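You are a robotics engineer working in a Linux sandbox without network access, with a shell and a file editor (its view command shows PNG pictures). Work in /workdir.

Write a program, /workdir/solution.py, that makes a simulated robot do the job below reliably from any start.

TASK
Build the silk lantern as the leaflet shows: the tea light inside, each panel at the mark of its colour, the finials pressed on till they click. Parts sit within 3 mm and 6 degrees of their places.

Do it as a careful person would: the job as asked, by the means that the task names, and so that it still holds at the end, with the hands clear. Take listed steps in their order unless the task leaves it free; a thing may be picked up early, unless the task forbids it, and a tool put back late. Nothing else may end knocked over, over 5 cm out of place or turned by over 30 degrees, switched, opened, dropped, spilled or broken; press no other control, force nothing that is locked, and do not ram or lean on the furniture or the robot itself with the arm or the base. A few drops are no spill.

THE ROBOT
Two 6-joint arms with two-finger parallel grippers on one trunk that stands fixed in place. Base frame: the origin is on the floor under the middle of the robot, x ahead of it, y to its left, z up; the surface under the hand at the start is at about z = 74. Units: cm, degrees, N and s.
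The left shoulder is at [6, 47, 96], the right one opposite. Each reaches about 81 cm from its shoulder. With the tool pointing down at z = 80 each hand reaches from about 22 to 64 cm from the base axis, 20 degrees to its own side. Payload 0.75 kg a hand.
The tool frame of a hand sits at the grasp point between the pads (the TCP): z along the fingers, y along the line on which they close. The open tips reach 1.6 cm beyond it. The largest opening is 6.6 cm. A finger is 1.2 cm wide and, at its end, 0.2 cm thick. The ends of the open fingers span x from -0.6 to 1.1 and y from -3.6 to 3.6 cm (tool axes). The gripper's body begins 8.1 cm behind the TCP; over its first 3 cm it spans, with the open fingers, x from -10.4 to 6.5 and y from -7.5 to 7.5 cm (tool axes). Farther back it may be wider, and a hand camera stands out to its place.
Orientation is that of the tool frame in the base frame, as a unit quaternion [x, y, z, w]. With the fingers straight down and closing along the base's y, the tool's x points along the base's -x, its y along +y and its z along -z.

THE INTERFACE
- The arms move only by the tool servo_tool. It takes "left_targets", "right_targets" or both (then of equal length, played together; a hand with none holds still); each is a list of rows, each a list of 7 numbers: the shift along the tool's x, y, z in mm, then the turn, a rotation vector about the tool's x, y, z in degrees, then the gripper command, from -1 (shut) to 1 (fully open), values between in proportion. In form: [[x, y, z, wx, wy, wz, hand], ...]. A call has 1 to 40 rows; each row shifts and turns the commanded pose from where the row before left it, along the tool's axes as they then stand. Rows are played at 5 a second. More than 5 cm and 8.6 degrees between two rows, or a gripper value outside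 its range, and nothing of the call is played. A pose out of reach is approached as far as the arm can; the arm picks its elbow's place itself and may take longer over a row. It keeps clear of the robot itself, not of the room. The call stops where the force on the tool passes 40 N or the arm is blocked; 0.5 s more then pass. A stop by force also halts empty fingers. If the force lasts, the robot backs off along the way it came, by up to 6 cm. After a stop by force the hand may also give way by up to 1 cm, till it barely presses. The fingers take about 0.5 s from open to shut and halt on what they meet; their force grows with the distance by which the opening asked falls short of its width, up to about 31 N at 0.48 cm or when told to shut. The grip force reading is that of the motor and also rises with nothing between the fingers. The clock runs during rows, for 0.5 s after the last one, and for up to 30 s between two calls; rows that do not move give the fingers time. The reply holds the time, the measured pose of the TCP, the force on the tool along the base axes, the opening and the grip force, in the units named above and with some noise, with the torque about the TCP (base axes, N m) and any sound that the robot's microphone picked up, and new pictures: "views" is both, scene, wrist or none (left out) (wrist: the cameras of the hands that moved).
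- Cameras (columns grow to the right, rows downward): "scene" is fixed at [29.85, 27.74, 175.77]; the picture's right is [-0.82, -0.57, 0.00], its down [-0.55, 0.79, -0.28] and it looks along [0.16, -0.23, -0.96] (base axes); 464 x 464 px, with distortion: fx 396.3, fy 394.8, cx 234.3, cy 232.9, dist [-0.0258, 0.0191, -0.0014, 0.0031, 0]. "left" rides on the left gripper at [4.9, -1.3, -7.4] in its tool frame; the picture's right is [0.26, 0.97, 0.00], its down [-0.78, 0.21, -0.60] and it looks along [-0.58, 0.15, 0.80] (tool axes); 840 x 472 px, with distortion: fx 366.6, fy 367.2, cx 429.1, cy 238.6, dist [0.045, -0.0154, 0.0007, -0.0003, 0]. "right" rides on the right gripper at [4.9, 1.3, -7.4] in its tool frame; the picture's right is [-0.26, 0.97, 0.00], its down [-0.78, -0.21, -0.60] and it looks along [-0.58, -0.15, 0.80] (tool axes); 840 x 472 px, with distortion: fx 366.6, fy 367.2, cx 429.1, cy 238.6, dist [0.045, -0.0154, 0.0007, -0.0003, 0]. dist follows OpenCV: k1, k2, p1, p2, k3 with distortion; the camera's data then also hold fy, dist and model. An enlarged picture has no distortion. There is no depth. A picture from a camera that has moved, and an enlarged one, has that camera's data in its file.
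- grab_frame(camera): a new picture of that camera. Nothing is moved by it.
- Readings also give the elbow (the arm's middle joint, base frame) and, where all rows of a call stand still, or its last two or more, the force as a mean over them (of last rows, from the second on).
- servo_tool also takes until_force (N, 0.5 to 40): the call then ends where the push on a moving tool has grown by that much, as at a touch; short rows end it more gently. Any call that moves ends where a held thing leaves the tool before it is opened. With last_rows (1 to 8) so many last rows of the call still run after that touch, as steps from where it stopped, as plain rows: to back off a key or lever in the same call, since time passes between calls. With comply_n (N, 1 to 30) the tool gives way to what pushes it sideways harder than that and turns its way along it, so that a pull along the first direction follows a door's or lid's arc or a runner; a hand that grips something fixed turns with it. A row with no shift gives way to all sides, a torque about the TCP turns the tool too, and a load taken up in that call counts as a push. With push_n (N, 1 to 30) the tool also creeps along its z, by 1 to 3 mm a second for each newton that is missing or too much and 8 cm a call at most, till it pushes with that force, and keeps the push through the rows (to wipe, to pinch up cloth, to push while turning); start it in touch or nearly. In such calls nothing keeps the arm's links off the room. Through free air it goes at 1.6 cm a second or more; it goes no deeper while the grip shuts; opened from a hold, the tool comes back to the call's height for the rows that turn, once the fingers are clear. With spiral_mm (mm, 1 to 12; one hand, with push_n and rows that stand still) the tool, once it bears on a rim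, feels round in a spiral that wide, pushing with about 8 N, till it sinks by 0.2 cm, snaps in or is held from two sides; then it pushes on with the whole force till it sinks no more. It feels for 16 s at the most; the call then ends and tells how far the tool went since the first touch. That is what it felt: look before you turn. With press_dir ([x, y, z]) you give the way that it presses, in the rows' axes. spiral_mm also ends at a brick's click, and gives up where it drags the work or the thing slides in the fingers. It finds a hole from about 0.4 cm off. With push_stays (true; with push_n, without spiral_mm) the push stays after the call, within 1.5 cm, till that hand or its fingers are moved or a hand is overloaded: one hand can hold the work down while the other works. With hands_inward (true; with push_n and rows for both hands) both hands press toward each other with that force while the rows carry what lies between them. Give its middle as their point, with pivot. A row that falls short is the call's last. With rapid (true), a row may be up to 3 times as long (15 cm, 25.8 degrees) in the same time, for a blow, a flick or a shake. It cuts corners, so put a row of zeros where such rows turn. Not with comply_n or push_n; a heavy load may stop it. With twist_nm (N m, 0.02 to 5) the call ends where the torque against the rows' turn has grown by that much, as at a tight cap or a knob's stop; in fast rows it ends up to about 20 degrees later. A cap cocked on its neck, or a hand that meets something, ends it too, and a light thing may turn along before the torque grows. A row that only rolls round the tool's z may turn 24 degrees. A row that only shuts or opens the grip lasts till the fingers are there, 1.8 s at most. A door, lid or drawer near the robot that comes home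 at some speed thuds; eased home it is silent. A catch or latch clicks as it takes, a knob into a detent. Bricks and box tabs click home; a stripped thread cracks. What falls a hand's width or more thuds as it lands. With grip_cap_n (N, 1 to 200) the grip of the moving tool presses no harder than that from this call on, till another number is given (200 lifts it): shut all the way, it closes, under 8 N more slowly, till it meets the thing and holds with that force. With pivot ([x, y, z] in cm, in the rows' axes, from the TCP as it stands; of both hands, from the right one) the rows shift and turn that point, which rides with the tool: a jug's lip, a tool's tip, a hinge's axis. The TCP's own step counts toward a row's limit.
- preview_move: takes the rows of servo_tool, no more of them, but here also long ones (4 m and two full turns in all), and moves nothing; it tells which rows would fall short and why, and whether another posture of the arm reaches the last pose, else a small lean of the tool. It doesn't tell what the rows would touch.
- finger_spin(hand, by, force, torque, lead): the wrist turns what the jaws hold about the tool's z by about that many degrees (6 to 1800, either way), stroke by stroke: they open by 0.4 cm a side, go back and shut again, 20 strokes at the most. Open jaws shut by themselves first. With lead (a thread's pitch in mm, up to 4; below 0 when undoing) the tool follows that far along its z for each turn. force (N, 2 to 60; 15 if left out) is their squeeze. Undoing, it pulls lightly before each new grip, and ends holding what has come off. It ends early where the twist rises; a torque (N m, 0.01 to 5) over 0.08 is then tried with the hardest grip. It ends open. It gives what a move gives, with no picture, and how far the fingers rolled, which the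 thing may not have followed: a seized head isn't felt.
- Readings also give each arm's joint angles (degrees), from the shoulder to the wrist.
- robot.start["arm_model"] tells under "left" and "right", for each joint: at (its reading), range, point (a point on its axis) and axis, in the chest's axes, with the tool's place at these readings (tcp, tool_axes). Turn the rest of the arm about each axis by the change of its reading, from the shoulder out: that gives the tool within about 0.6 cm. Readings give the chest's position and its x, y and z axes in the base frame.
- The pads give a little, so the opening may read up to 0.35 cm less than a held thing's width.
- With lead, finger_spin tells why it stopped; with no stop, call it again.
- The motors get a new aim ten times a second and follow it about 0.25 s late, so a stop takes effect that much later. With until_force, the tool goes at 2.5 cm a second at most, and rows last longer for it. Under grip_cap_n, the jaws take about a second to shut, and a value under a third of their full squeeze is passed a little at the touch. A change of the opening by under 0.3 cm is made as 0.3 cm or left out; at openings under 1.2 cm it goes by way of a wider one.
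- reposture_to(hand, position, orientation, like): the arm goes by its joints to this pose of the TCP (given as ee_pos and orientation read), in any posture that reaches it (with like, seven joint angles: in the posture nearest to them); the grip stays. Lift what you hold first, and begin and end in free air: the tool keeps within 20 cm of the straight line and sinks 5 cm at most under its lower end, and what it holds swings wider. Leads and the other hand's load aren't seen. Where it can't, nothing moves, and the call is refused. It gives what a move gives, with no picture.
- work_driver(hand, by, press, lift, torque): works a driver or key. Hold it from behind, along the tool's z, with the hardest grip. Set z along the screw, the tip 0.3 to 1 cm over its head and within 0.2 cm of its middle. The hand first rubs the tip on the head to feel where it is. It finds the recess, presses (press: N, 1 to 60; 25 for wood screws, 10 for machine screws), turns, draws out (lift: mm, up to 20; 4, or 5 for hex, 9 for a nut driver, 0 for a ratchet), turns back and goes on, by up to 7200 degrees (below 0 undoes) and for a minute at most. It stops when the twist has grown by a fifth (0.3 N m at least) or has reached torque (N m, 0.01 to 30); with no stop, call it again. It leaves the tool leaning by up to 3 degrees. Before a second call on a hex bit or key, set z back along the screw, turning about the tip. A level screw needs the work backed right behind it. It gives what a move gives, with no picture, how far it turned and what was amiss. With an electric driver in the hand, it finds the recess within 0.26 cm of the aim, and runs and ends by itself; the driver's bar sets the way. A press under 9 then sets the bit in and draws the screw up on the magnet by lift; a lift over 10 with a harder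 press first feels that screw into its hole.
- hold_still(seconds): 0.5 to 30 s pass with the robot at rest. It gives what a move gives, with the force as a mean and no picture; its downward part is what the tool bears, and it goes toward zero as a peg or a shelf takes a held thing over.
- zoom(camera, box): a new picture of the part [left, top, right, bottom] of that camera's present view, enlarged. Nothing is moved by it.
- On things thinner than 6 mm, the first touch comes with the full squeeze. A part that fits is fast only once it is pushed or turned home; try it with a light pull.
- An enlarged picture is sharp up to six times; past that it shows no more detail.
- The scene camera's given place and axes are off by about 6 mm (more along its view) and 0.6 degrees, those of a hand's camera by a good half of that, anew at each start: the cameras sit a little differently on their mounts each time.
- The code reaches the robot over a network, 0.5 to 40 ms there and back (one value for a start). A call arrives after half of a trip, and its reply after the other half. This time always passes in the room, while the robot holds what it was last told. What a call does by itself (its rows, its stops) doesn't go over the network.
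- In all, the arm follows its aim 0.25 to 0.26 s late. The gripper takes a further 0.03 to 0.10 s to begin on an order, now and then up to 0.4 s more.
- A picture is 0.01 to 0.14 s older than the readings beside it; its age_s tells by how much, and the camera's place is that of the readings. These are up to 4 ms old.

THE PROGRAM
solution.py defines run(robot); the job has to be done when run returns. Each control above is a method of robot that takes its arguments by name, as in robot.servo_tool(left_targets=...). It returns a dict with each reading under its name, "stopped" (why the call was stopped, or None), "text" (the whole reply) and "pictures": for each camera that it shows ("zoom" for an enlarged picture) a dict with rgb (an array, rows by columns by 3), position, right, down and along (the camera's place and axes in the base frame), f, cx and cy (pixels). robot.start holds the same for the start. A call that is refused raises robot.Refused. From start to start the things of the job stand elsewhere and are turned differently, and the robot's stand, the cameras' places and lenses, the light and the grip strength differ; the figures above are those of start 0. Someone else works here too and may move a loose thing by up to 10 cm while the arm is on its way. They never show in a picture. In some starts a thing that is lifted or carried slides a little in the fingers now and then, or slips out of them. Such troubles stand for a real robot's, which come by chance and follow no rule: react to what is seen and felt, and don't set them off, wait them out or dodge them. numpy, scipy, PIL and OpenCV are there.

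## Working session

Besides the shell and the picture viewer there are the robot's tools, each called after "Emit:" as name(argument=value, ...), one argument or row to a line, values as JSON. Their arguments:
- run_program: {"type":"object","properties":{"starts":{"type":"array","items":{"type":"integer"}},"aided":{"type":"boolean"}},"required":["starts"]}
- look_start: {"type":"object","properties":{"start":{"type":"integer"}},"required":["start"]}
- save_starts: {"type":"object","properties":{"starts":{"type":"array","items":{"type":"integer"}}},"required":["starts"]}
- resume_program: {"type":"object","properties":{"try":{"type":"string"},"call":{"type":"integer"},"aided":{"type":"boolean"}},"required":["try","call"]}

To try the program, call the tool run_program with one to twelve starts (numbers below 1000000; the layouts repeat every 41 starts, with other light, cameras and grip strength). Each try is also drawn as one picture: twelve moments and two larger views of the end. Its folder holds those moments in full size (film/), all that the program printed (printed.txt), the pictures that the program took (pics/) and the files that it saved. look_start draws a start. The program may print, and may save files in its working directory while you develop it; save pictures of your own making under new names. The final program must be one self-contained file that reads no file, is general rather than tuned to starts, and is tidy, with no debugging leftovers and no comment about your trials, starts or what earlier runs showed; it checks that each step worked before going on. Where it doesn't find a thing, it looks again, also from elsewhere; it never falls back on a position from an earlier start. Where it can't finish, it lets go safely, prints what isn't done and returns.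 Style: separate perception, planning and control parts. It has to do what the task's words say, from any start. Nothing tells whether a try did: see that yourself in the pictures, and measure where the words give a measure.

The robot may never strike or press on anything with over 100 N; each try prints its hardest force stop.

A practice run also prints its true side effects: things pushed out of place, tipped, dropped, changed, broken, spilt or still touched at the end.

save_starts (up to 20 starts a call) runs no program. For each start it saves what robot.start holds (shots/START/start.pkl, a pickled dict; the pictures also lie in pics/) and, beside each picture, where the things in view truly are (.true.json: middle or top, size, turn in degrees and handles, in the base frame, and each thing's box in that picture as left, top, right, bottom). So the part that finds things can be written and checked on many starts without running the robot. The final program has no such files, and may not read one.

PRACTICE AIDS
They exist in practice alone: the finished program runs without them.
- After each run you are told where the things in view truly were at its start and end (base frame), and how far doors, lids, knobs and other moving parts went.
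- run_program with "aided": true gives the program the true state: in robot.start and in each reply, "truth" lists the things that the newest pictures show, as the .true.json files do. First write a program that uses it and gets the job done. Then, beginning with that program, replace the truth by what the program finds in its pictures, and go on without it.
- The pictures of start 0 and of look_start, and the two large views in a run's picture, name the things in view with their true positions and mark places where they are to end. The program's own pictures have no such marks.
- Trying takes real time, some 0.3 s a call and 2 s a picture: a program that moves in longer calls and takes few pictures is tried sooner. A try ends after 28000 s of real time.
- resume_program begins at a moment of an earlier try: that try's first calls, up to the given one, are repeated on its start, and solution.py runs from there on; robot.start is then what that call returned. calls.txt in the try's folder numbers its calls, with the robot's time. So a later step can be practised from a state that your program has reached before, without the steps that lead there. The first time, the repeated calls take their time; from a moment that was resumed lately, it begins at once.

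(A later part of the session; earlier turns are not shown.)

```bash
cd /workdir && cat src/f_planning.py
```

```text
# =============================================================================
# Planning
# =============================================================================

class Trouble(Exception):
    """A step did not go as planned."""


DOWN = np.diag([-1., 1, -1])


def grasp(point, tilt, depth):
    """A tool pose that closes along a thing's y, with `point` on the pads, `depth` from their tips.

    A positive tilt puts the camera on the hand's high side.
    """
    rotation = turn(EY * tilt * DEG) @ DOWN
    return pose_of(point - rotation @ (Gripper.PAD_MIDDLE, 0, Gripper.TIP - depth), rotation)


def backed(pose, distance):
    """A tool pose drawn back along the fingers."""
    return pose @ pose_of(-EZ * distance)


def raised(poses, height):
    return pose_of(EZ * height) @ poses


def both_ways(*tilts):
    return sorted({*tilts, *(-tilt for tilt in tilts)})


# Per kind of part: its width in the grip, the opening to take it with, the lift that frees it,
# how far above its seat it first meets the lantern, and its grasps with what each costs in sight.
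Handling = namedtuple("Handling", "width opening lift entry play grasps")
HANDLING = {
    "base": Handling(.6, 2.6, 1., 0, 0,
                     [(flat_pose(ROD_SPOT, ROD_SPOT, 0, k * np.pi / 4) @ grasp(EZ * z, tilt, .6), z / 4)
                      for z in (9, 12.2) for k in range(8) for tilt in (-25, 0, 15, 30, 45)]),
    "light": Handling(3.8, 5.4, 1.5, PLATE_TOP - RECESS, .08,
                      [(grasp(EZ * 1.4, tilt, .55), 0) for tilt in both_ways(0, 10, 20, 30, 45, 90)]),
    "post": Handling(2.2, 4.2, 1.5, ROD_TOP - SEAT, .06,
                     [(grasp(EZ * 8.2, tilt, .9), max(0, -8 - tilt, tilt - 20) / 15)
                      for tilt in both_ways(0, 8, 15, 22, 30, 38, 46, 54, 62, 90)]),
    "panel": Handling(.3, 2.4, 2.5, SEAT + POST_HEIGHT - PLATE_TOP, .04,
                      [(grasp(np.array([x, 0, 8.3]), tilt, .8), (x + 2) / 5 + max(0, -tilt) / 20)
                       for x in (-2, -1, 0, 1, 2) for tilt in both_ways(0, 10, 20, 30, 40)]),
    "frame": Handling(3.0, 4.4, 1.5, ROD_TOP - SEAT - POST_HEIGHT, .06,
                      [(grasp(np.array([0, y, .5]), tilt, .35), abs(tilt) / 20)
                       for y in (5.1, -5.1) for tilt in both_ways(0, 10, 20, 30)]),
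    "finial": Handling(1.8, 3.2, 1.5, ROD_TOP - SEAT - POST_HEIGHT - FRAME_THICK, .06,
                       [(grasp(EZ * .9, tilt, .65 - min(abs(tilt), 80) / 300), max(0, tilt + 20) / 30)
                        for tilt in both_ways(0, 10, 20, 32, 45, 65, 90, 110)])}
HOVER, APPROACH = 4.5, 2.5
# Poses at which the lower edge of the shut finger tips bears on the top of a finial.
PRESSES = np.array([grasp(EZ * FINIAL_HEIGHT, tilt, 0) @ pose_of(EX * .4 * np.sign(tilt))
                    for tilt in both_ways(0, 10, 20, 32)])


class Obstacles:
    """Solid boxes and a floor, for measuring how much room is left around a set of balls."""

    # The robot's own deck and the columns of its arms.
    ROBOT = np.array([((0, 0, 63.3), (17.8, 70, 20)), ((6, 47, 96), (9, 9, 13)), ((6, -47, 96), (9, 9, 13))])

    def __init__(self, solids):
        solids = [*solids, (self.ROBOT, np.eye(4))]
        frames = np.array([pose @ pose_of(centre) for boxes, pose in solids for centre, _ in boxes])
        self.centres, self.axes = frames[:, :3, 3], frames[:, :3, :3]
        self.halves = np.array([half for boxes, _ in solids for _, half in boxes])

    def room(self, balls, pose, floor=TABLE):
        points, radii = carry(pose, balls[:, :3]), balls[:, 3]
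        low, high = points.min(axis=0) - 4, points.max(axis=0) + 4
        extent = np.einsum("nij,nj->ni", np.abs(self.axes), self.halves)
        near = np.all((self.centres + extent > low) & (self.centres - extent < high), axis=1)
        outside = np.abs((points - self.centres[near, None]) @ self.axes[near]) - self.halves[near, None]
        distances = norm(np.maximum(outside, 0), axis=2) + np.minimum(outside.max(axis=2), 0)
        return min(np.min(distances - radii, initial=3), np.min(points[:, 2] - radii) - floor)


# One carry: the arm, the turn under which the thing is taken, the grasp, the pose to bring it to,
# which of the goals that is (None for a stop on the way), and the cost of all that is still to do.
Leg = namedtuple("Leg", "limb variant grasp target goal cost")


class Planner:
    """Chooses where to look from, how to take and bring the parts, and the ways between."""

    RELAY, TRAIL = 4., 24.
    CLEAR_HEIGHT = TABLE + 15.5

    def __init__(self, scene, eyes):
        self.scene, self.eyes = scene, eyes
        self.stands, self.setbacks, self.homes, self.lane = {}, [], {}, []

    def shun(self, tool):
        """Notes a tool pose at which something went wrong, so that others are tried first."""
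        self.setbacks = [*self.setbacks[-5:], tool]

    @staticmethod
    def strain(limb, tools):
        """Grows as the joints near their limits or the arm is stretched, and is infinite beyond that."""
        margin = limb.kinematics.margin(limb.joints_for(tools))
        spare = np.maximum(limb.kinematics.SPAN - norm(limb.kinematics.wrist(tools), axis=-1), 0)
        return np.where(margin > 0, np.exp(-np.abs(margin) / (7 * DEG)) + 3 * np.exp(-spare / .9), np.inf)

    def effort(self, limb, tools, rise):
        """The cost of working at tool poses, from which the hand has to rise and to draw back."""
        tilt = np.arccos(np.clip(-tools[..., 2, 2], -1, 1))
        cost, down = np.full(tilt.shape, np.inf), tilt < 63.5 * DEG
        tools = tools[down]
        cost[down] = (tilt[down] / (30 * DEG)) ** 2 + np.max(
            [self.strain(limb, poses) for poses in (tools, raised(tools, rise), backed(tools, HOVER))], axis=0)
        for setback in self.setbacks:
            cost[down] += 2 * np.exp(-np.sum(((tools - setback) * (2, 2, 2, .5)) ** 2, axis=(1, 2)))
        return cost

    @staticmethod
    def hand_fits(obstacles, tool, opening, rise, floor=TABLE, least=0.):
        balls = Gripper.balls(opening)
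        poses = [tool, *(backed(tool, back) for back in (1.5, 3, HOVER)),
                 *(raised(tool, height) for height in np.arange(rise, 0, -2.5))]
        return all(obstacles.room(balls, pose, floor) > least for pose in poses)

    def footing(self, thing, tools, opening):
        """A cost for grasps whose finger tips come down lower than a board, but not over bare table."""
        tips = np.array([(Gripper.PAD_MIDDLE, side * (opening / 2 + .1), Gripper.TIP) for side in (1, -1)])
        tips = tips @ tools[..., :3, :3].swapaxes(-1, -2) + tools[..., None, :3, 3]
        room = self.eyes.read_cells(self.room_on_table(thing, 1)[1], tips)
        return np.sum((tips[..., 2] < TABLE + BOARD_THICK + .2) * np.exp(-room / .5), axis=-1)

    # ---- Carrying -------------------------------------------------------------------------------

    def room_on_table(self, but, rim=5):
        """For each cell of the table, the distance to the nearest one that may not be bare."""
        cells, bare = table_grid(self.eyes.CELL), self.eyes.bare_table()
        outlines = [(carry(thing.pose(), thing.shape.point), thing is but)
                    for thing in self.scene.known() if thing.parent is None]
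        outlines += [(carry(rack, box_balls(*RACK, 30, 0)[:, :3]), False) for rack in self.lane]
        for points, freed in sorted(outlines, key=lambda outline: not outline[1]):
            hull = cv2.convexHull(np.round((points[:, 1::-1] - cells[0, 0, 1::-1]) / self.eyes.CELL).astype(np.int32))
            cv2.fillConvexPoly(bare, hull, int(freed))
            if freed:
                cv2.polylines(bare, [hull], True, 1, rim)
        return cells, cv2.distanceTransform(np.pad(bare, 1), cv2.DIST_L2, 5)[1:-1, 1:-1] * self.eyes.CELL

    def stops(self, thing):
        """Poses on the bare table at which a thing can be set down to be taken anew."""
        (cells, room), shape = self.room_on_table(thing), thing.shape
        on_its_side = abs(thing.pose()[2, 2]) < .75
        points = cells[room > 2 + (shape.radius if on_its_side else np.abs(shape.point[:, :2]).max() * 1.4)]
        reaches = np.array([norm((points - limb.kinematics.shoulder)[:, :2], axis=1) for limb in self.scene.limbs.values()])
        points = points[np.argsort(np.abs(reaches.min(axis=0) - 47) + .15 * norm(points - thing.centre(), axis=1))]
        points = points[distinct(points, 7, 14)]
        stops = [flat_pose(*point, yaw * DEG) for point in points for yaw in ((0,) if shape.round else (0, 30, 60))]
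        if on_its_side:
            side = lying(shape.height, HANDLING[thing.kind].width / 2)
            stops += [flat_pose(*point, yaw * DEG) @ side for point in points[:4] for yaw in range(0, 360, 45)]
        return stops

    @staticmethod
    def headroom(thing):
        """How high over its seat a part is clear of the lantern."""
        return max(HANDLING[thing.kind].entry + APPROACH, ROD_TOP + 1 - SEATS[thing.kind][0][2, 3])

    def lift(self, thing):
        """How far a part has to be lifted to come free."""
        return self.headroom(thing) if thing.parent is self.scene.base else HANDLING[thing.kind].lift

    def carrying(self, thing, goals):
        """The next leg of the best way to bring a thing to one of the goal poses."""
        scene, handling, symmetries = self.scene, HANDLING[thing.kind], thing.shape.symmetries
        limbs, holder = list(scene.limbs.values()), scene.holder(thing)
        grasps, handicaps = map(list, zip(*handling.grasps))
        if holder:
            grasps.append(inverse(thing.local))
            handicaps.append(handicaps[np.argmin([norm(each - grasps[-1]) for each in grasps[:-1]])])
        places = np.array([thing.pose(), *goals, *([] if thing.kind == "panel" else self.stops(thing))])
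        is_goal = (np.arange(len(places)) > 0) & (np.arange(len(places)) <= len(goals))
        rises = np.where(is_goal, self.headroom(thing), handling.lift)
        rises[0] = self.lift(thing)
        tools = (places[:, None] @ symmetries)[:, :, None] @ np.array(grasps)
        costs = np.array([[self.effort(limb, *place) for place in zip(tools, rises)] for limb in limbs])
        costs[:, is_goal] += handicaps
        costs[:, 0] += self.footing(thing, tools[0], handling.opening)
        floors = (thing.shape.point @ places[:, 2, :3].T).min(axis=0) + places[:, 2, 3]
        if holder:
            costs[..., -1][[limb is not holder for limb in limbs]] = costs[:, 0] = np.inf
            costs[limbs.index(holder), 0, 0, -1] = 0
        obstacles, cleared = Obstacles(scene.solids(but=(thing, *limbs))), set()
        while True:
            least = costs.min(axis=2)
            legs = (least[:, :, None] + least[:, None]).transpose(1, 2, 0, 3).reshape(len(places), len(places), -1)
            to_go, prices = np.where(is_goal, 0, np.inf), legs.min(axis=2)
            for _ in range(2):
                to_go = np.where(is_goal, 0, self.RELAY + np.min(prices + to_go, axis=1))
            to_go[0] = np.inf
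            cost, here, ends = np.min(prices[0] + to_go), 0, []
            if not np.isfinite(cost):
                raise Trouble(f"no way to bring the {thing.name} to its place")
            while not is_goal[here]:
                there = np.argmin(prices[here] + to_go)
                arm, hold = divmod(legs[here, there].argmin(), len(grasps))
                ends += [(arm, place, costs[arm, place, :, hold].argmin(), hold) for place in (here, there)]
                here = there
            for end in ends[bool(holder):]:
                if end not in cleared and not self.hand_fits(obstacles, tools[end[1:]], handling.opening, rises[end[1]],
                                                             floors[end[1]], -.3 if holder and end[3] == len(grasps) - 1 else 0):
                    costs[:, end[1], end[2], end[3]] = np.inf
                    break
                cleared.add(end)
            else:
                (arm, _, variant, hold), (_, place, turned, _) = ends[:2]
                return Leg(limbs[arm], symmetries[variant], grasps[hold], places[place] @ symmetries[turned],
                           place - 1 if is_goal[place] else None, cost)

    def pressing(self, finial):
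        """The arm and the pose, in a finial's frame, with which to press on it."""
        limbs, holds = list(self.scene.limbs.values()), (finial.shape.symmetries[:, None] @ PRESSES).reshape(-1, 4, 4)
        tools, obstacles = finial.pose() @ holds, Obstacles(self.scene.solids(but=(finial, *limbs)))
        costs = np.array([self.effort(limb, tools, APPROACH) for limb in limbs])
        for arm, hold in zip(*np.unravel_index(np.argsort(costs, axis=None), costs.shape)):
            if np.isfinite(costs[arm, hold]) and self.hand_fits(obstacles, tools[hold], 0, APPROACH):
                return limbs[arm], holds[hold]
        raise Trouble("no way to press on the finial")

    # ---- The place of the base ------------------------------------------------------------------

    def awkwardness(self, bases, jobs):
        """For poses of the base, what it would cost to do some jobs: a part, its seat and a weight each."""
        total, limbs = np.zeros(len(bases)), self.scene.limbs.values()
        for thing, seat, weight in jobs:
            handling, symmetries = HANDLING[thing.kind], thing.shape.symmetries
            grasps, handicaps = map(np.array, zip(*handling.grasps))
            holds = symmetries[::1 + len(symmetries) // 8, None] @ grasps if thing.shape.round else symmetries[:, None] @ grasps
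            picks = np.array([self.effort(limb, thing.pose() @ holds, handling.lift).min(axis=0) for limb in limbs])
            if thing.kind != "panel":
                picks = np.minimum(picks, picks.min() + self.RELAY)
            goals = bases @ seat
            puts = np.array([self.effort(limb, goals[:, None, None] @ holds, self.headroom(thing)).min(axis=1)
                             for limb in limbs]) + handicaps
            shoulder = min((limb.kinematics.shoulder for limb in limbs), key=lambda point: norm(point - thing.centre()))
            total += weight * np.minimum((picks[:, None] + puts).min(axis=(0, 2)),
                                         norm((goals[:, :3, 3] - shoulder)[:, :2], axis=1).clip(50) - 38)
        return total

    def trails(self, corner, count):
        """Random ways of one rod with two straight legs each, and how the base would trail behind it."""
        base, rng = self.scene.base.pose(), self.eyes.rng
        rod = carry(base, SEATS["post"][corner][:3, 3])[:2]
        ends = rng.uniform((22, -18), (base[0, 3] + 8, 20), (count, 2))
        bends = (rod + ends) / 2 + rng.normal(size=(count, 2)) * rng.uniform(0, 5, (count, 1))
        rods = np.concatenate([np.linspace(rod + 0 * ends, bends, 10, endpoint=False), np.linspace(bends, ends, 11)])
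        headings = [np.full(count, np.arctan2(*(rod - base[:2, 3])[::-1]))]
        for dx, dy in np.diff(rods, axis=0).transpose(0, 2, 1):
            headings.append(headings[-1] + (np.cos(headings[-1]) * dy - np.sin(headings[-1]) * dx) / self.TRAIL)
        headings = np.array(headings)[..., None]
        centres = rods - ROD_SPOT * 2 ** .5 * np.concatenate([np.cos(headings), np.sin(headings)], axis=-1)
        cloud = np.concatenate([centres, headings - headings[0] + yaw_of(base)], axis=-1).transpose(1, 0, 2)
        return flat_poses(cloud.reshape(-1, 3), TABLE).reshape(count, -1, 4, 4)

    def sliding(self, jobs):
        """How to drag the base by a rod to where the arms reach it better, or None.

        The leg comes with the moves of the hand along the way.
        """
        scene, handling, room = self.scene, HANDLING["base"], self.room_on_table(self.scene.base)[1]
        limbs, start = list(scene.limbs.values()), scene.base.pose()
        rim = at_height(np.linspace(square(7.4), np.roll(square(7.4), 1, 0), 6, endpoint=False).reshape(-1, 2), 0)
        options = []
        for corner in range(4):
            ways = self.trails(corner, 1500)
            outlines = rim @ ways[..., :2, :3].swapaxes(-1, -2) + ways[..., None, :2, 3]
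            space = self.eyes.read_cells(room, outlines).min(axis=2)
            fine = np.flatnonzero((space.min(axis=1) >= min(1.2, space[0, 0])) & (space[:, -1] > 1.4))
            fine = fine[np.argsort(ways[fine, -1, 0, 3] + .5 * np.abs(ways[fine, -1, 1, 3]))]
            ends = np.c_[ways[fine, -1, :2, 3], 12 * ways[fine, -1, :2, 0]]
            options += [(corner, ways[k], space[k, -1]) for k in fine[distinct(ends, 1.3, 70)]]
        present, *costs = self.awkwardness(np.array([start, *(way[-1] for _, way, _ in options)]), jobs)
        costs = np.add(costs, [1 / space for *_, space in options])
        obstacles = Obstacles(scene.solids(but=limbs))
        grasps, handicaps = map(np.array, zip(*handling.grasps))
        for k in np.argsort(costs)[:np.sum(costs < present - 1.5)]:
            corner, way, _ = options[k]
            shifts = (way @ SEATS["post"][corner] - start @ SEATS["post"][corner]) * np.outer((1, 1, 0, 0), (0, 0, 0, 1))
            tools = start @ QUARTERS[corner] @ grasps
            prices = np.array([self.effort(limb, tools + shifts[::5, None], HOVER).max(axis=0) + handicaps for limb in limbs])
            for arm, hold in zip(*np.unravel_index(np.argsort(prices, axis=None), prices.shape)):
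                if np.isfinite(prices[arm, hold]) and self.hand_fits(obstacles, tools[hold], handling.opening, 0):
                    return Leg(limbs[arm], QUARTERS[corner], grasps[hold], way[-1], None, costs[k]), shifts + np.eye(4)
        return None

    # ---- The place of the rack ------------------------------------------------------------------

    def racked(self):
        """The panels in the rack from near to far, the direction of their row, and how far it has been drawn."""
        panels = sorted((panel for panel in self.scene.panels.values() if panel.known and not panel.parent),
                        key=lambda panel: panel.centre()[0])
        if not panels:
            return [], EX, 0
        heading = wrapped(yaw_of(panels[0].pose()) + np.pi / 2, np.pi)
        row = np.array([np.cos(heading), np.sin(heading), 0])
        drawn = [(self.homes.setdefault(panel, panel.centre()) - panel.centre()) @ row for panel in panels]
        return panels, row, drawn[0]

    def drawing(self):
        """How to move the rack by its first panel, as that panel, its leg and the moves on the way, or None.

        The rack is drawn nearer if its last panel is hard to reach, and pushed back before the first one leaves it.
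        """
        scene, handling, limbs = self.scene, HANDLING["panel"], list(self.scene.limbs.values())
        panels, row, drawn = self.racked()
        if not panels:
            return None
        first, last = panels[0], panels[-1]
        limb = min(limbs, key=lambda each: norm(each.kinematics.shoulder - last.centre()))
        holds = (last.shape.symmetries[:, None] @ np.array([hold for hold, _ in handling.grasps])).reshape(-1, 4, 4)
        end = max(self.homes.values(), key=lambda home: home @ row)
        rack = flat_pose(*(end - (RACK_END + drawn) * row)[:2], TABLE, np.arctan2(row[1], row[0]))
        if first is last:
            shifts = np.arange(drawn, 2, -.5)
        else:
            around, lining = Obstacles(scene.solids(but=(*panels, scene.light, *limbs))), box_balls(*RACK, 1., 0)
            least_room, costs = min(.8, around.room(lining, rack, 0) - .3), {}
            for shift in np.arange(0, min(drawn - 9.5, -.1), -1):
                if around.room(lining, shifted(rack, shift * row), 0) < least_room:
                    break
                costs[shift] = self.effort(limb, shifted(last.pose(), shift * row) @ holds, handling.lift).min() - shift / 5
            shifts = [shift for shift in sorted(costs, key=costs.get) if costs[0] > max(2.6, costs[shift] + .5)]
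        obstacles = Obstacles(scene.solids(but=(first, *limbs)))
        for shift in shifts:
            moves = np.array([pose_of(part * shift * row) for part in np.linspace(0, 1, 9)])
            tools = (moves @ first.pose())[:, None] @ holds
            prices = self.effort(limb, tools, handling.lift).max(axis=0) + np.abs(holds[:, 0, 3])
            for hold in np.argsort(prices)[:np.isfinite(prices).sum()]:
                if self.hand_fits(obstacles, tools[0, hold], handling.opening, 0):
                    self.lane.append(moves[-1] @ rack)
                    return first, Leg(limb, np.eye(4), holds[hold], moves[-1] @ first.pose(), None, prices[hold]), moves
        return None

    # ---- Ways -----------------------------------------------------------------------------------

    def load(self, limb, gap):
        """Balls around a hand and what it holds, in the tool frame, and what is in their way."""
        held, balls = self.scene.held(limb), [Gripper.balls(gap)]
        for thing in held:
            lining = np.vstack([box_balls(centre, half, .9, .2) for centre, half in thing.shape.boxes])
            balls.append(np.c_[carry(thing.local, lining[:, :3]), lining[:, 3]])
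        return np.vstack(balls), Obstacles(self.scene.solids(but=(limb, *held)))

    def lifts(self, limb, joints, balls):
        """Postures above the given one, the first being itself, each with its lowest point."""
        tool, postures = limb.tool_at(joints), [joints]
        inward = limb.kinematics.shoulder - tool[:3, 3]
        inward = np.r_[inward[:2], 0] / norm(inward[:2])
        amounts = np.arange(0, 16, 1.)
        for height in (3, 6, 9, 12, 15, 19):
            high = raised(tool, height)
            for poses in ([shifted(high, inward * amount) for amount in amounts],
                          [nudged(high, np.r_[0, 0, 0, np.cross(EZ, inward) * amount / 20]) for amount in amounts]):
                solutions = limb.joints_for(np.array(poses))
                fine = np.flatnonzero(limb.kinematics.margin(solutions) > 0)
                if len(fine) and not np.allclose(solutions[fine[0]], postures[-1]):
                    postures.append(solutions[fine[0]])
        return [(posture, np.min(carry(limb.tool_at(posture), balls[:, :3])[:, 2])) for posture in postures]

    def route(self, limb, goal, gap):
        """Joint postures that lead clear of everything to a tool pose, high up if it is far."""
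        start, end = limb.joints, limb.joints_for(goal)
        if not limb.kinematics.margin(end) > -6 * DEG:
            raise Trouble("out of reach")
        balls, obstacles = self.load(limb, gap)
        ends = [(pose[:3, 3], obstacles.room(balls, pose)) for pose in (limb.tool.pose(), goal)]

        def length(a, b):
            step = step_between(limb.tool_at(a), limb.tool_at(b))
            return norm(step[:3]) + 10 * np.abs(b - a).max()

        shortfalls = {}

        def shortfall(a, b):
            if (a.tobytes(), b.tobytes()) not in shortfalls:
                poses = [limb.tool_at(joints) for joints in np.linspace(a, b, 2 + int(length(a, b) / 1.2))]
                shortfalls[a.tobytes(), b.tobytes()] = max(
                    min(1.5, *(room - .15 + .2 * norm(pose[:3, 3] - point) for point, room in ends))
                    - obstacles.room(balls, pose) for pose in poses)
            return shortfalls[a.tobytes(), b.tobytes()]

        options = []
        for (first, low1), (second, low2) in itertools.product(*(self.lifts(limb, joints, balls) for joints in (start, end))):
            span = norm((limb.tool_at(first) - limb.tool_at(second))[:2, 3])
            lowness = max(0, self.CLEAR_HEIGHT - low1) + max(0, self.CLEAR_HEIGHT - low2)
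            cost = length(start, first) + length(first, second) + length(second, end) + lowness * np.clip(span / 4 - 1, 0, 3)
            options.append((cost, [start, first, second, end]))
        options = [way for _, way in sorted(options, key=lambda option: option[0])][:60]
        for tolerance in (0, .5, 1.):
            for way in options:
                if all(shortfall(way[k], way[k + 1]) <= tolerance for k in (0, 2, 1)):
                    return [b for a, b in zip(way, way[1:]) if a is not b]
        raise Trouble("no clear way")

    # ---- Viewpoints -----------------------------------------------------------------------------

    def standpoints(self, limb):
        """Tool poses in reach, high above the table."""
        if limb.name not in self.stands:
            poses = np.array([
                pose_of(limb.kinematics.shoulder * (1, 1, 0)) @ spin(EZ, -limb.kinematics.side * bearing * DEG)
                @ pose_of((radius, 0, z)) @ spin(EY, -tilt * DEG) @ pose_of(rotation=DOWN)
                for bearing in range(-4, 70, 9) for radius in range(26, 63, 6) for z in (94, 101) for tilt in (0, 22)])
            poses = (poses[:, None] @ np.array([spin(EZ, k * np.pi / 6) for k in range(12)])).reshape(-1, 4, 4)
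            fine = (self.strain(limb, poses) < .5) & (poses[:, 0, 3] > 22) & (poses[:, 0, 3] < 58)
            self.stands[limb.name] = poses[fine]
        return self.stands[limb.name]

    def sight(self, limb, tools, points):
        """How well each point is seen from each tool pose with the hand open, from 0 to 1."""
        cameras, lens = tools @ limb.camera.local, self.eyes.lenses[limb.name]
        rays = (points - cameras[:, None, :3, 3]).astype(np.float32)
        local, distances = rays @ cameras[:, :3, :3].astype(np.float32), norm(rays, axis=2)
        shown = lens.shows(lens.project(local)) & (local[..., 2] > 3)
        return shown * (rays[..., 2] / distances) ** 2 / (1 + (distances / 38) ** 4)

    def viewpoint(self, limb, points, weights, used):
        """The tool pose with the best sight of the weighted points that differs from those used."""
        tools = self.standpoints(limb)
        worth = np.concatenate([self.sight(limb, part, points) @ weights for part in np.array_split(tools, 8)])
        joints = limb.joints_for(tools)
        worth /= 1 + .06 * np.abs(joints - limb.joints).max(axis=1)
        for view in used:
            if view.limb is limb:
                apart = norm((joints - view.joints) * [2, 2, 2, 1, 1, .5], axis=1)
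                worth *= 1 - .6 * np.exp(-(apart / .5) ** 2)
        return tools[worth.argmax()], worth.max()

    def outlook(self, limb, points, other_eyes, distances, rises, hands=()):
        """A pose from which a hand sees some points near by and otherwise than other eyes do, or None.

        The hands are the boxes and poses of the other hand while it works there.
        """
        lens, middle = self.eyes.lenses[limb.name], points.mean(axis=0)
        home = np.arctan2(*(limb.kinematics.shoulder - middle)[1::-1])
        aim = spin(EX, np.arctan2(100 - lens.centre[1], lens.focal[1]))
        cameras = np.array([
            pose_of(middle) @ spin(EZ, home + bearing * DEG) @ spin(EY, -rise * DEG) @ pose_of(EX * distance)
            @ spin(EY, -np.pi / 2) for bearing in range(-180, 180, 18) for rise in rises for distance in distances])
        rolls = np.array([spin(EZ, k * np.pi / 6) @ aim for k in range(12)])
        stands = np.concatenate([[limb.tool.pose()], (cameras[:, None] @ rolls).reshape(-1, 4, 4) @ inverse(limb.camera.local)])
        stands = stands[self.strain(limb, stands) < .8]
        if hands:
            stands = stands[(stands[:, 1, 3] - middle[1]) * limb.kinematics.side > 7]
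        eyes = (stands @ limb.camera.local)[:, :3, 3]
        rays = middle - eyes
        worth = np.min([norm(np.cross(rays, middle - eye), axis=1) / norm(middle - eye) for eye in other_eyes], axis=0)
        worth /= norm(rays, axis=1) ** 1.6
        travel = np.abs(limb.joints_for(stands) - limb.joints).max(axis=1)
        worth *= (self.sight(limb, stands, points) > 0).mean(axis=1) ** 2 / (1 + .1 * travel + .5 * (travel > 1e-3))
        limbs = self.scene.limbs.values()
        solids = self.scene.solids(but=(*limbs, *filter(self.scene.holder, self.scene.things)))
        obstacles, balls = Obstacles([*solids, *hands]), Gripper.balls(Gripper.OPEN)
        for k in np.argsort(-worth)[:300]:
            hidden = np.any([blocked(carry(inverse(pose), eyes[k]), carry(inverse(pose), points), boxes, 0)
                             for boxes, pose in [*solids, *hands[:1]]], axis=0)
            if hidden.mean() < .3 and obstacles.room(balls, stands[k], TABLE + 1.5) > 2.5:
                return stands[k]
        return None
```

```bash
cd /workdir && cat src/h_task.py
```

```text
# =============================================================================
# Task
# =============================================================================

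STEPS = ("base", "light", "post", "panel", "frame", "finial")


class Builder:
    """Does the job. What is to be done next always follows from what is known of the scene."""

    def __init__(self, robot):
        self.scene = Scene(robot.start)
        self.eyes = Eyes(self.scene)
        self.planner = Planner(self.scene, self.eyes)
        self.arms = {limb: Arm(robot, self.scene, limb) for limb in self.scene.limbs.values()}
        self.views, self.watched_from, self.parked, self.sited, self.rack_moves = [], [], set(), {}, 0
        for limb, arm in self.arms.items():
            self.eyes.view(limb, robot.start["pictures"][limb.name])
        for arm in self.arms.values():
            arm.synchronise()

    def note(self, *words):
        pass

    # ---- Moving and looking ---------------------------------------------------------------------

    def other(self, limb):
        return next(each for each in self.arms if each is not limb)

    def apart(self, limb, goal):
        """Whether the other hand is well off to its own side of a pose."""
        return (goal - self.other(limb).tool.pose())[1, 3] * limb.kinematics.side > 22

    def go(self, limb, goal, watched=False):
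        """Takes a hand to a pose by a clear way, once the other hand is aside."""
        other = self.other(limb)
        if not (watched or self.apart(limb, goal)):
            self.park(other)
        self.parked.discard(limb)
        self.arms[limb].travel(self.planner.route(limb, goal, limb.gap))

    def park(self, limb):
        if limb not in self.parked:
            aside = pose_of((30, 44 * limb.kinematics.side, 102), DOWN)
            self.arms[limb].travel(self.planner.route(limb, aside, limb.gap))
            self.parked.add(limb)

    def snap(self, limb):
        self.views = [*self.views[-11:], self.eyes.view(limb, self.arms[limb].picture())]
        return self.views[-1]

    def look(self, limbs, *things):
        """Refines the poses of things from new pictures; one that is not there is forgotten."""
        views = [self.snap(limb) for limb in limbs]
        verdicts = [[self.eyes.track(view, thing) for thing in things] for view in views]
        for thing, seen in zip(things, zip(*verdicts)):
            if False in seen and True not in seen and not thing.settled:
                if self.scene.holder(thing):
                    thing.loosen(3 * thing.slack)
                    raise Trouble(f"the {thing.name} has moved in the fingers")
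                thing.forget()
                self.views = views
                raise Trouble(f"the {thing.name} is not where it was")

    def free_limbs(self):
        return [limb for limb in self.arms if not self.scene.held(limb)]

    def look_at(self, limb, points, weights):
        """Takes a picture of the weighted points from a new side, and tells how well each was seen."""
        tool = self.planner.viewpoint(limb, points, weights, self.views)[0]
        self.arms[limb].grip(Gripper.OPEN)
        with suppress(Trouble):
            self.go(limb, tool)
        self.snap(limb)
        return self.planner.sight(limb, tool[None], points)[0]

    def search(self, things, rounds):
        """Looks around until all of these things are found, or for so many rounds."""
        points = table_grid(2., TABLE + 3).reshape(-1, 3)
        prior = np.exp(-((points[:, 0] - 46) / 22) ** 4 - ((points[:, 1] + 2) / 44) ** 4)
        unseen, hunches = np.ones(len(points)), []
        for attempt in range(rounds):
            missing = [thing for thing in things if not thing.known]
            if not missing:
                break
            interest = prior * (1 - .9 * self.eyes.bare_table()[::4, ::4].ravel())
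            for hunch in hunches:
                interest += 10 * np.exp(-(norm((points - hunch)[:, :2], axis=1) / 2.5) ** 2) / np.sqrt(unseen + .01)
            for place in [thing.last_seen for thing in missing if thing.last_seen is not None]:
                interest += 10 * np.exp(-(norm((points - place)[:, :2], axis=1) / (8 + 3 * attempt)) ** 2)
            limbs = sorted(self.free_limbs(), key=lambda limb: limb in self.parked)
            for limb in limbs:
                own = interest / (1 + np.exp(-(points[:, 1] * limb.kinematics.side + 6) / 4))
                if len(limbs) == 1 or own @ unseen > .3 * interest @ unseen:
                    for _ in range(4 if len(missing) > 8 else 2):
                        unseen *= 1 - .65 * self.look_at(limb, points, own * unseen)
            hunches = []
            for shape in dict.fromkeys(thing.shape for thing in missing):
                hunches += self.eyes.find([thing for thing in missing if thing.shape is shape], self.views)
            self.note("search", attempt, [thing.name for thing in things if not thing.known], np.round(hunches))

    def study(self, thing):
        """Finds a small part anew from near by, since from afar it is not plain how it lies."""
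        centre, views = thing.centre(), []
        limb = min(self.free_limbs(), key=lambda limb: norm(limb.kinematics.shoulder - centre))
        thing.forget()
        eyes = [centre + 50 * EZ]
        for _ in range(3):
            stand = self.planner.outlook(limb, centre + .8 * np.eye(3), eyes, (17, 20, 24, 29), (45, 58, 71))
            if stand is not None:
                eyes.append((stand @ limb.camera.local)[:3, 3])
                self.arms[limb].grip(Gripper.OPEN)
                with suppress(Trouble):
                    self.go(limb, stand)
                    views.append(self.snap(limb))
        self.eyes.find([thing], views or self.views, thorough=True)
        thing.studied = thing.known
        self.note("STUDY", thing.name, centre, thing.known, thing.centre(), tilt_of(thing.pose()) / DEG, [(round(float(t.score), 2), round(tilt_of(t.pose) / DEG)) for t in self.eyes.trials[1][:5]], [(t["centre"], t["tilt"]) for t in truth_of(thing.name) if norm(t["centre"][:2] - centre[:2]) < 3][:1])

    # ---- Taking and letting go ------------------------------------------------------------------

    @contextmanager
    def closing_in(self, thing, limb, hold, opening):
        """Brings a hand to a pose at a thing, looking on the way. If the block fails, the hand draws back."""
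        arm, planned = self.arms[limb], thing.pose() @ hold
        self.planner.shun(planned)
        arm.grip(opening)
        self.go(limb, backed(planned, HOVER))
        try:
            for rise in (2., .7):
                self.look([limb], thing)
                drift = step_between(planned, thing.pose() @ hold)
                self.note("drift", drift[:3].round(2), (drift[3:] / DEG).round(1))
                if norm(drift[:3]) > 1.2 or norm(drift[3:]) > 12 * DEG:
                    raise Trouble(f"the {thing.name} lies otherwise than it seemed")
                if not arm.glide(limb.above(thing.pose() @ hold, rise), carry_on=rise < 1):
                    raise Trouble("the hand met something")
            arm.reach(thing.pose() @ hold)
            yield
        except Trouble:
            arm.grip(opening)
            arm.glide(backed(planned, HOVER))
            raise
        self.planner.setbacks.pop()

    def seize(self, thing, leg):
        limb, handling = leg.limb, HANDLING[thing.kind]
        with self.closing_in(thing, limb, leg.variant @ leg.grasp, handling.opening):
            self.arms[limb].grip(0)
            self.note("gap", limb.gap)
            if not -.5 < limb.gap - handling.width < .35:
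                thing.loosen(thing.slack)
                raise Trouble(f"the fingers missed the {thing.name}")

    def let_go(self, limb, opening):
        arm = self.arms[limb]
        arm.grip(opening)
        arm.glide(backed(limb.tool.pose(), HOVER), speed=6)
        self.views = []

    def take(self, thing, leg):
        """Lifts a part clear of where it lies. The fingers square it up as they shut."""
        limb, lift = leg.limb, self.planner.lift(thing)
        self.seize(thing, leg)
        local = inverse(limb.tool.pose()) @ thing.pose() @ leg.variant
        pads = pose_of((Gripper.PAD_MIDDLE, 0, Gripper.TIP - .7))
        squared = inverse(leg.grasp)
        error = step_between(pads, local @ inverse(squared) @ pads)
        self.note("held", np.r_[error[:3] * 10, error[3:] / DEG].round(1))
        local = nudged(pads, error * (1, 0, 1, 0, 1, 0)) @ inverse(pads) @ squared
        offset = (local - pads)[:3, 3]
        thing.put(limb.tool, local, doubt((.1, .03, .1), (1, 2, 1), offset), doubt((.3, .03, .4), (2, 8, 2), offset))
        self.views = []
        self.arms[limb].glide(raised(limb.tool.pose(), lift + .5), speed=3)
        self.check_hold(thing, limb)

    def check_hold(self, thing, limb):
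        if limb.gap < max(HANDLING[thing.kind].width - .5, .1):
            thing.forget()
            self.views = []
            raise Trouble(f"the {thing.name} has slipped out of the fingers")

    def drag(self, thing, leg, moves):
        """Takes hold of a thing and draws it over the table."""
        limb, arm = leg.limb, self.arms[leg.limb]
        self.seize(thing, leg)
        end, tools = moves[-1] @ limb.tool.pose(), raised(moves[[0, *range(len(moves)), -1]] @ limb.tool.pose(), .3)
        path = limb.joints_for(np.array([between(a, b, part) for a, b in zip(tools, tools[1:]) for part in (.5, 1)]))
        if not np.isnan(path).any() and arm.follow(path):
            arm.glide(end)

    def slide_base(self, leg, moves):
        base, limb = self.scene.base, leg.limb
        self.drag(base, leg, moves)
        offset = (leg.target - limb.tool.pose())[:3, 3] * (1, 1, 0)
        base.put(None, leg.target, doubt((.5, .5, .02), (.1, .1, 8), offset), base.slack)
        self.let_go(limb, Gripper.OPEN)
        self.look([limb], base)
        self.note("slid", step_between(leg.target, base.pose()))

    def move_rack(self, handle, leg, moves):
        panels = self.planner.racked()[0]
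        self.rack_moves += 1
        self.note("DRAW", handle.name, moves[-1][:3, 3])
        self.drag(handle, leg, moves)
        for panel in panels:
            panel.local = moves[-1] @ panel.local
            panel.loosen(panel.slack)
        self.let_go(leg.limb, HANDLING["panel"].opening)
        self.look([leg.limb], *panels)

    def site_base(self, kind):
        """Slides the base to where the arms reach it well in this step, unless it stands there already."""
        base = self.scene.base
        if kind not in self.sited or norm(step_between(self.sited[kind], base.pose()) * (1, 1, 1, 10, 10, 10)) > 2.5:
            jobs = [(thing, seat, 1 if thing.kind == kind else .5) for things in self.to_do()
                    for thing, seat in zip(things, self.seats(things)) if thing.known]
            for _ in range(2):
                plan = self.planner.sliding(jobs)
                if not plan:
                    break
                self.note("slide", plan[0].limb.name, plan[0].target[:2, 3], yaw_of(plan[0].target) / DEG, plan[0].cost)
                self.slide_base(*plan)
            self.sited = {kind: base.pose()}

    def set_down(self, thing, leg):
        """Puts a held part on the table."""
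        limb, arm = leg.limb, self.arms[leg.limb]
        self.go(limb, limb.above(leg.target @ inverse(thing.local), APPROACH))
        self.check_hold(thing, limb)
        self.look([limb], thing)
        arm.hover(thing, leg.target, APPROACH, .8)
        arm.reach(raised(leg.target, .1) @ inverse(thing.local))
        self.note("down", arm.stroke((thing.pose() - leg.target)[2, 3] + .3))
        thing.put(None, nudged(leg.target, step_between(leg.target, thing.pose()) * (1, 1, 0, 0, 0, 1)),
                  doubt((.2, .2, .1), (.2, .2, 3)), doubt((.4, .4, .1), (.2, .2, 5)))
        thing.studied = leg.target[2, 2] > .75
        self.let_go(limb, HANDLING[thing.kind].opening)

    # ---- Putting in -----------------------------------------------------------------------------

    def neighbours(self, thing, seat):
        """The posts between which a panel goes, or the frame onto which a finial goes."""
        near = {"panel": self.scene.posts, "finial": [self.scene.frame]}.get(thing.kind, ())
        return [each for each in near if self.scene.is_seated(each) and norm((each.local - seat)[:2, 3]) < 8]

    def mouth(self, thing, seat):
        """The pose at which a part first meets the lantern."""
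        pose, posts = raised(self.scene.base.pose() @ seat, HANDLING[thing.kind].entry), self.neighbours(thing, seat)
        if len(posts) < 2:
            return pose
        grooves = [carry(inverse(pose) @ post.pose(), [carry(quarter, (.9, 0, POST_HEIGHT * (post.pose()[2, 2] > 0)))
                                                       for quarter in QUARTERS]) for post in posts]
        a, b = (points[norm(points, axis=1).argmin()] for points in grooves)
        return pose @ flat_pose(*(a + b)[:2] / 2, 0, np.arctan((a - b)[1] / (a - b)[0]))

    def watch(self, thing, limbs, seat):
        """Measures a held part against its seat."""
        self.check_hold(thing, limbs[-1])
        self.look(limbs, self.scene.base, *self.neighbours(thing, seat), thing)

    def jostle(self, thing, seat):
        """After a touch, the lantern and the part in the fingers may lie a little otherwise."""
        self.scene.base.loosen(doubt((.08, .08, 0), (0, 0, .5)))
        for neighbour in self.neighbours(thing, seat):
            neighbour.loosen(.05 * neighbour.slack)
        thing.loosen(.05 * thing.slack)

    def post_watch(self, thing, limb, seat):
        """Sets the free hand where its camera sees a part go in from a new side, if that can be done."""
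        watcher, mouth = self.other(limb), self.mouth(thing, seat)
        tools = [raised(mouth, height) @ inverse(thing.local) for height in (0, 5, -HANDLING[thing.kind].entry)]
        rim = thing.shape.point[thing.shape.point[:, 2] < 2.5]
        stand = None if thing.kind == "light" else self.planner.outlook(
            watcher, carry(raised(mouth, 1.), rim[::len(rim) // 20]),
            [(tools[0] @ limb.camera.local)[:3, 3], *self.watched_from[-3:]],
            (19, 24, 30), (25, 38, 50), [(Gripper.boxes(limb.gap), tool) for tool in tools])
        if stand is None:
            self.park(watcher)
            return []
        self.note("watch", stand[:3, 3], stand[:3, 2])
        self.watched_from.append((stand @ watcher.camera.local)[:3, 3])
        if norm(stand - watcher.tool.pose()) > 1e-6:
            self.arms[watcher].grip(Gripper.OPEN)
            self.go(watcher, stand)
        return [watcher]

    def thread(self, thing, limbs, seat, by_feel):
        """One attempt to start a held part on its rods, in its grooves or in its recess."""
        arm, handling = self.arms[limbs[-1]], HANDLING[thing.kind]
        arm.hover(thing, self.mouth(thing, seat), 1.3)
        self.watch(thing, limbs, seat)
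        mouth = self.mouth(thing, seat)
        left = arm.home_in(thing, mouth, handling.play)
        free = arm.limb.force[2]
        for depth in (left + .15, .2, .2, .2, .2):
            arm.stroke(depth)
            error, resisted = step_between(mouth, thing.pose()), arm.limb.force[2] > free + 4.5
            self.note("thread", np.r_[error[:3] * 10, error[3:] / DEG].round(1), arm.limb.force, free)
            if resisted or error[2] < -.28:
                break
        self.jostle(thing, seat)
        depth = min(.9, handling.entry - .1)
        if error[2] < (-.38 if resisted else -.28):
            arm.stroke(max(depth + error[2], .05))
        elif by_feel:
            arm.feel_around()
            self.jostle(thing, seat)
        else:
            return False
        self.watch(thing, limbs, seat)
        error = step_between(self.mouth(thing, seat), thing.pose())
        self.note("entered", np.r_[error[:3] * 10, error[3:] / DEG].round(1), arm.limb.force)
        return error[2] < -.55 * depth and norm(error[:2]) < .3 and norm(error[3:5]) < max(3 * DEG, .27 / thing.shape.radius)

    def lower(self, thing, limbs, seat):
        """Lowers a started part onto its seat, and tells whether it has got there."""
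        arm, entry = self.arms[limbs[-1]], HANDLING[thing.kind].entry
        for _ in range(3):
            goal = raised(self.mouth(thing, seat), -entry)
            height = (thing.pose() - goal)[2, 3]
            for k, rest in enumerate(np.linspace(height, .5, 1 + int((height + .5) / 1.8))[1:]):
                arm.glide(raised(goal, rest) @ inverse(thing.local), speed=3, carry_on=k > 0, until_force=25)
                error = step_between(raised(goal, rest), thing.pose())
                self.note("down", np.r_[error[:3] * 10, error[3:] / DEG].round(1), arm.limb.force)
                if error[2] > .8:
                    break
            free = arm.limb.force[2]
            for _ in range(6):
                height = (thing.pose() - goal)[2, 3]
                if height < -.15 or arm.limb.force[2] > free + 6:
                    break
                arm.stroke(np.clip(height, .2, .5))
            self.jostle(thing, seat)
            self.watch(thing, limbs, seat)
            error = step_between(self.scene.base.pose() @ seat, thing.pose())
            self.note("lowered", np.r_[error[:3] * 10, error[3:] / DEG].round(1), arm.limb.force)
            if error[2] < (.3 if thing.kind == "finial" else .2):
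                return True
        return False

    def insert(self, thing, limbs, seat, by_feel):
        """One attempt to bring a held part onto its seat. If it fails, the part is lifted clear again."""
        arm, seated = self.arms[limbs[-1]], False
        self.scene.clicked = False
        try:
            seated = self.thread(thing, limbs, seat, by_feel) and self.lower(thing, limbs, seat)
            if seated and thing.kind == "finial":
                arm.press(22, 16)
            elif seated:
                arm.ease_off()
        except Trouble:
            if not self.scene.clicked:
                raise
        finally:
            if not (seated or self.scene.clicked):
                depth = (self.mouth(thing, seat) - thing.pose())[2, 3]
                arm.glide(raised(arm.limb.tool.pose(), depth + APPROACH), speed=3)
        return seated or self.scene.clicked

    def put_in(self, thing, limb, seat):
        """Takes a held part to its seat and lets go of it there."""
        arm, handling = self.arms[limb], HANDLING[thing.kind]
        self.planner.shun(self.scene.base.pose() @ seat @ inverse(thing.local))
        for _ in range(3):
            limbs = [*self.post_watch(thing, limb, seat), limb]
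            for height in dict.fromkeys(np.round((self.planner.headroom(thing) - handling.entry, APPROACH), 1)):
                self.go(limb, limb.above(self.mouth(thing, seat) @ inverse(thing.local), height), watched=True)
                self.watch(thing, limbs, seat)
            if any(self.insert(thing, limbs, seat, attempt > 0 and thing.kind != "panel") for attempt in range(3)):
                break
        else:
            raise Trouble(f"the {thing.name} does not go in")
        self.planner.setbacks.pop()
        self.watched_from = []
        thing.insertions += 1
        self.jostle(thing, seat)
        self.eyes.seat(thing, seat)
        self.let_go(limb, handling.opening)
        thing.clicked, thing.settled = self.scene.clicked, self.scene.clicked or thing.insertions > 2
        self.look(limbs, self.scene.base, *self.neighbours(thing, seat), thing)
        self.note("RESULT", self.scene.clicked, thing.name, np.array(self.scene.offset(thing, seat)) / (.1, .1, DEG), [(t["centre"], t["yaw"], t["tilt"]) for t in truth_of(thing.name) if norm(t["centre"][:2] - thing.centre()[:2]) < 3][:1])

    def press_home(self, finial):
        """Presses on the top of a finial with the shut finger tips till it clicks."""
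        limb, hold = self.planner.pressing(finial)
        arm = self.arms[limb]
        self.scene.clicked = False
        finial.presses += 1
        try:
            with self.closing_in(finial, limb, hold, 0):
                arm.press(22 + 2 * finial.presses, 30)
                self.jostle(finial, finial.local)
                self.note("PRESSED", self.scene.clicked, limb.name, tilt_of(hold) / DEG)
                if not self.scene.clicked:
                    raise Trouble("the finial has not clicked")
            self.let_go(limb, 0)
        finally:
            finial.clicked, finial.settled = self.scene.clicked, self.scene.clicked or finial.settled

    # ---- The leaflet ----------------------------------------------------------------------------

    def advance(self, things, seat):
        """Carries one of several like parts to a seat, or to a stop on the way there."""
        scene, plans = self.scene, []
        for thing in [thing for thing in things if thing.parent] or things:
            with suppress(Trouble):
                plans.append((self.planner.carrying(thing, [scene.base.pose() @ seat]), thing))
        if not plans:
            self.sited = {}
            raise Trouble(f"no way to bring a {things[0].name} to its place")
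        leg, thing = min(plans, key=lambda plan: plan[0].cost)
        self.note("PLAN", thing.name, thing.centre(), leg.limb.name, "tilt", np.arcsin(leg.grasp[0, 2]) / -DEG, leg.grasp[:3, 3], leg.goal, leg.cost)
        if not scene.holder(thing):
            self.take(thing, leg)
            leg = self.planner.carrying(thing, [scene.base.pose() @ seat])
        if leg.goal is None:
            self.set_down(thing, leg)
        else:
            self.put_in(thing, leg.limb, inverse(scene.base.pose()) @ leg.target)

    def to_do(self):
        """The parts that are not in place, step by step as the leaflet names them."""
        loose = [thing for thing in self.scene.things if not self.scene.is_seated(thing)
                 or thing.kind == "finial" and not thing.clicked and thing.presses < 3]
        return [step for kind in STEPS[1:] if (step := [thing for thing in loose if thing.kind == kind])]

    def seats(self, things):
        """The seats for some like parts: a panel's is at its mark, and of the others the farthest come first."""
        scene, kind = self.scene, things[0].kind
        if kind != "panel":
            return sorted(scene.free_seats(kind), key=lambda seat: -(scene.base.pose() @ seat)[:2, 3] @ (1, 1))
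        colours = self.eyes.mark_colours()
        return [SEATS[kind][colours.index(panel.name.split()[0])] for panel in things if colours]

    def step(self, things):
        """Does the next bit of a step of the leaflet."""
        scene, kind = self.scene, things[0].kind
        for thing in scene.things:
            thing.settled |= STEPS.index(thing.kind) < STEPS.index(kind) and thing is not scene.base
        holding = [thing for thing in things if scene.holder(thing)]
        self.search([scene.base] + ([] if holding else things), 4)
        if kind == "finial" and scene.base.known and not holding and any(map(scene.is_seated, things)):
            return self.press_home(next(filter(scene.is_seated, things)))
        things = [thing for thing in things if thing.known and not scene.is_seated(thing)]
        if not (scene.base.known and things):
            raise Trouble(f"the {kind if scene.base.known else 'base'} is not to be found")
        if kind == "panel":
            racked, _, drawn = self.planner.racked()
            things = [panel for panel in things if panel.parent][:1] or [racked[-1 if drawn > 2 else 0]]
        if not self.seats(things):
            self.inspect()
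            raise Trouble("the colours of the marks are in doubt")
        if not holding:
            drawing = self.rack_moves < 6 and self.planner.drawing()
            if drawing and kind == "panel":
                return self.move_rack(*drawing)
            self.site_base(kind)
            for thing in things:
                if thing.shape.round and not thing.studied:
                    return self.study(thing)
        return self.advance(things, self.seats(things)[0])

    def inspect(self):
        """Looks the lantern over from both sides."""
        scene = self.scene
        points = carry(scene.base.pose(), [seat[:3, 3] for kind in ("panel", "finial") for seat in SEATS[kind]])
        for limb in self.free_limbs():
            self.look_at(limb, points, np.ones(len(points)))
            for thing in (scene.base, *filter(scene.is_seated, scene.things)):
                self.eyes.track(self.views[-1], thing)

    def build(self):
        """Works till all is in place or too much has gone wrong."""
        scene, troubles = self.scene, 0
        with suppress(Trouble):
            self.search([scene.base, scene.frame, *scene.panels.values(), scene.light, *scene.posts, *scene.finials], 4)
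        for _ in range(70):
            self.note("CHECKPOINT")
            if not self.to_do() or troubles > 8:
                break
            before = sum(map(len, self.to_do()))
            try:
                self.step(self.to_do()[0])
                if not self.to_do():
                    self.inspect()
            except Trouble as trouble:
                print(f"Trouble: {trouble}")
                self.note("TROUBLE", trouble)
                troubles += 1
            if sum(map(len, self.to_do())) < before:
                troubles = 0

    def finish(self):
        """Puts down what is still held, takes the hands away and tells what is not done."""
        for limb in self.arms:
            with suppress(Trouble):
                for thing in self.scene.held(limb):
                    self.set_down(thing, self.planner.carrying(thing, self.planner.stops(thing)))
            with suppress(Trouble):
                self.park(limb)
        left = [f"{thing.name} ({'no click heard' if self.scene.is_seated(thing) else 'not in place'})"
                for thing in self.scene.things if thing is not self.scene.base
                and not (self.scene.is_seated(thing) and (thing.clicked or thing.kind != "finial"))]
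        print("Not done: " + ", ".join(left) if left else "The lantern is built.")
```

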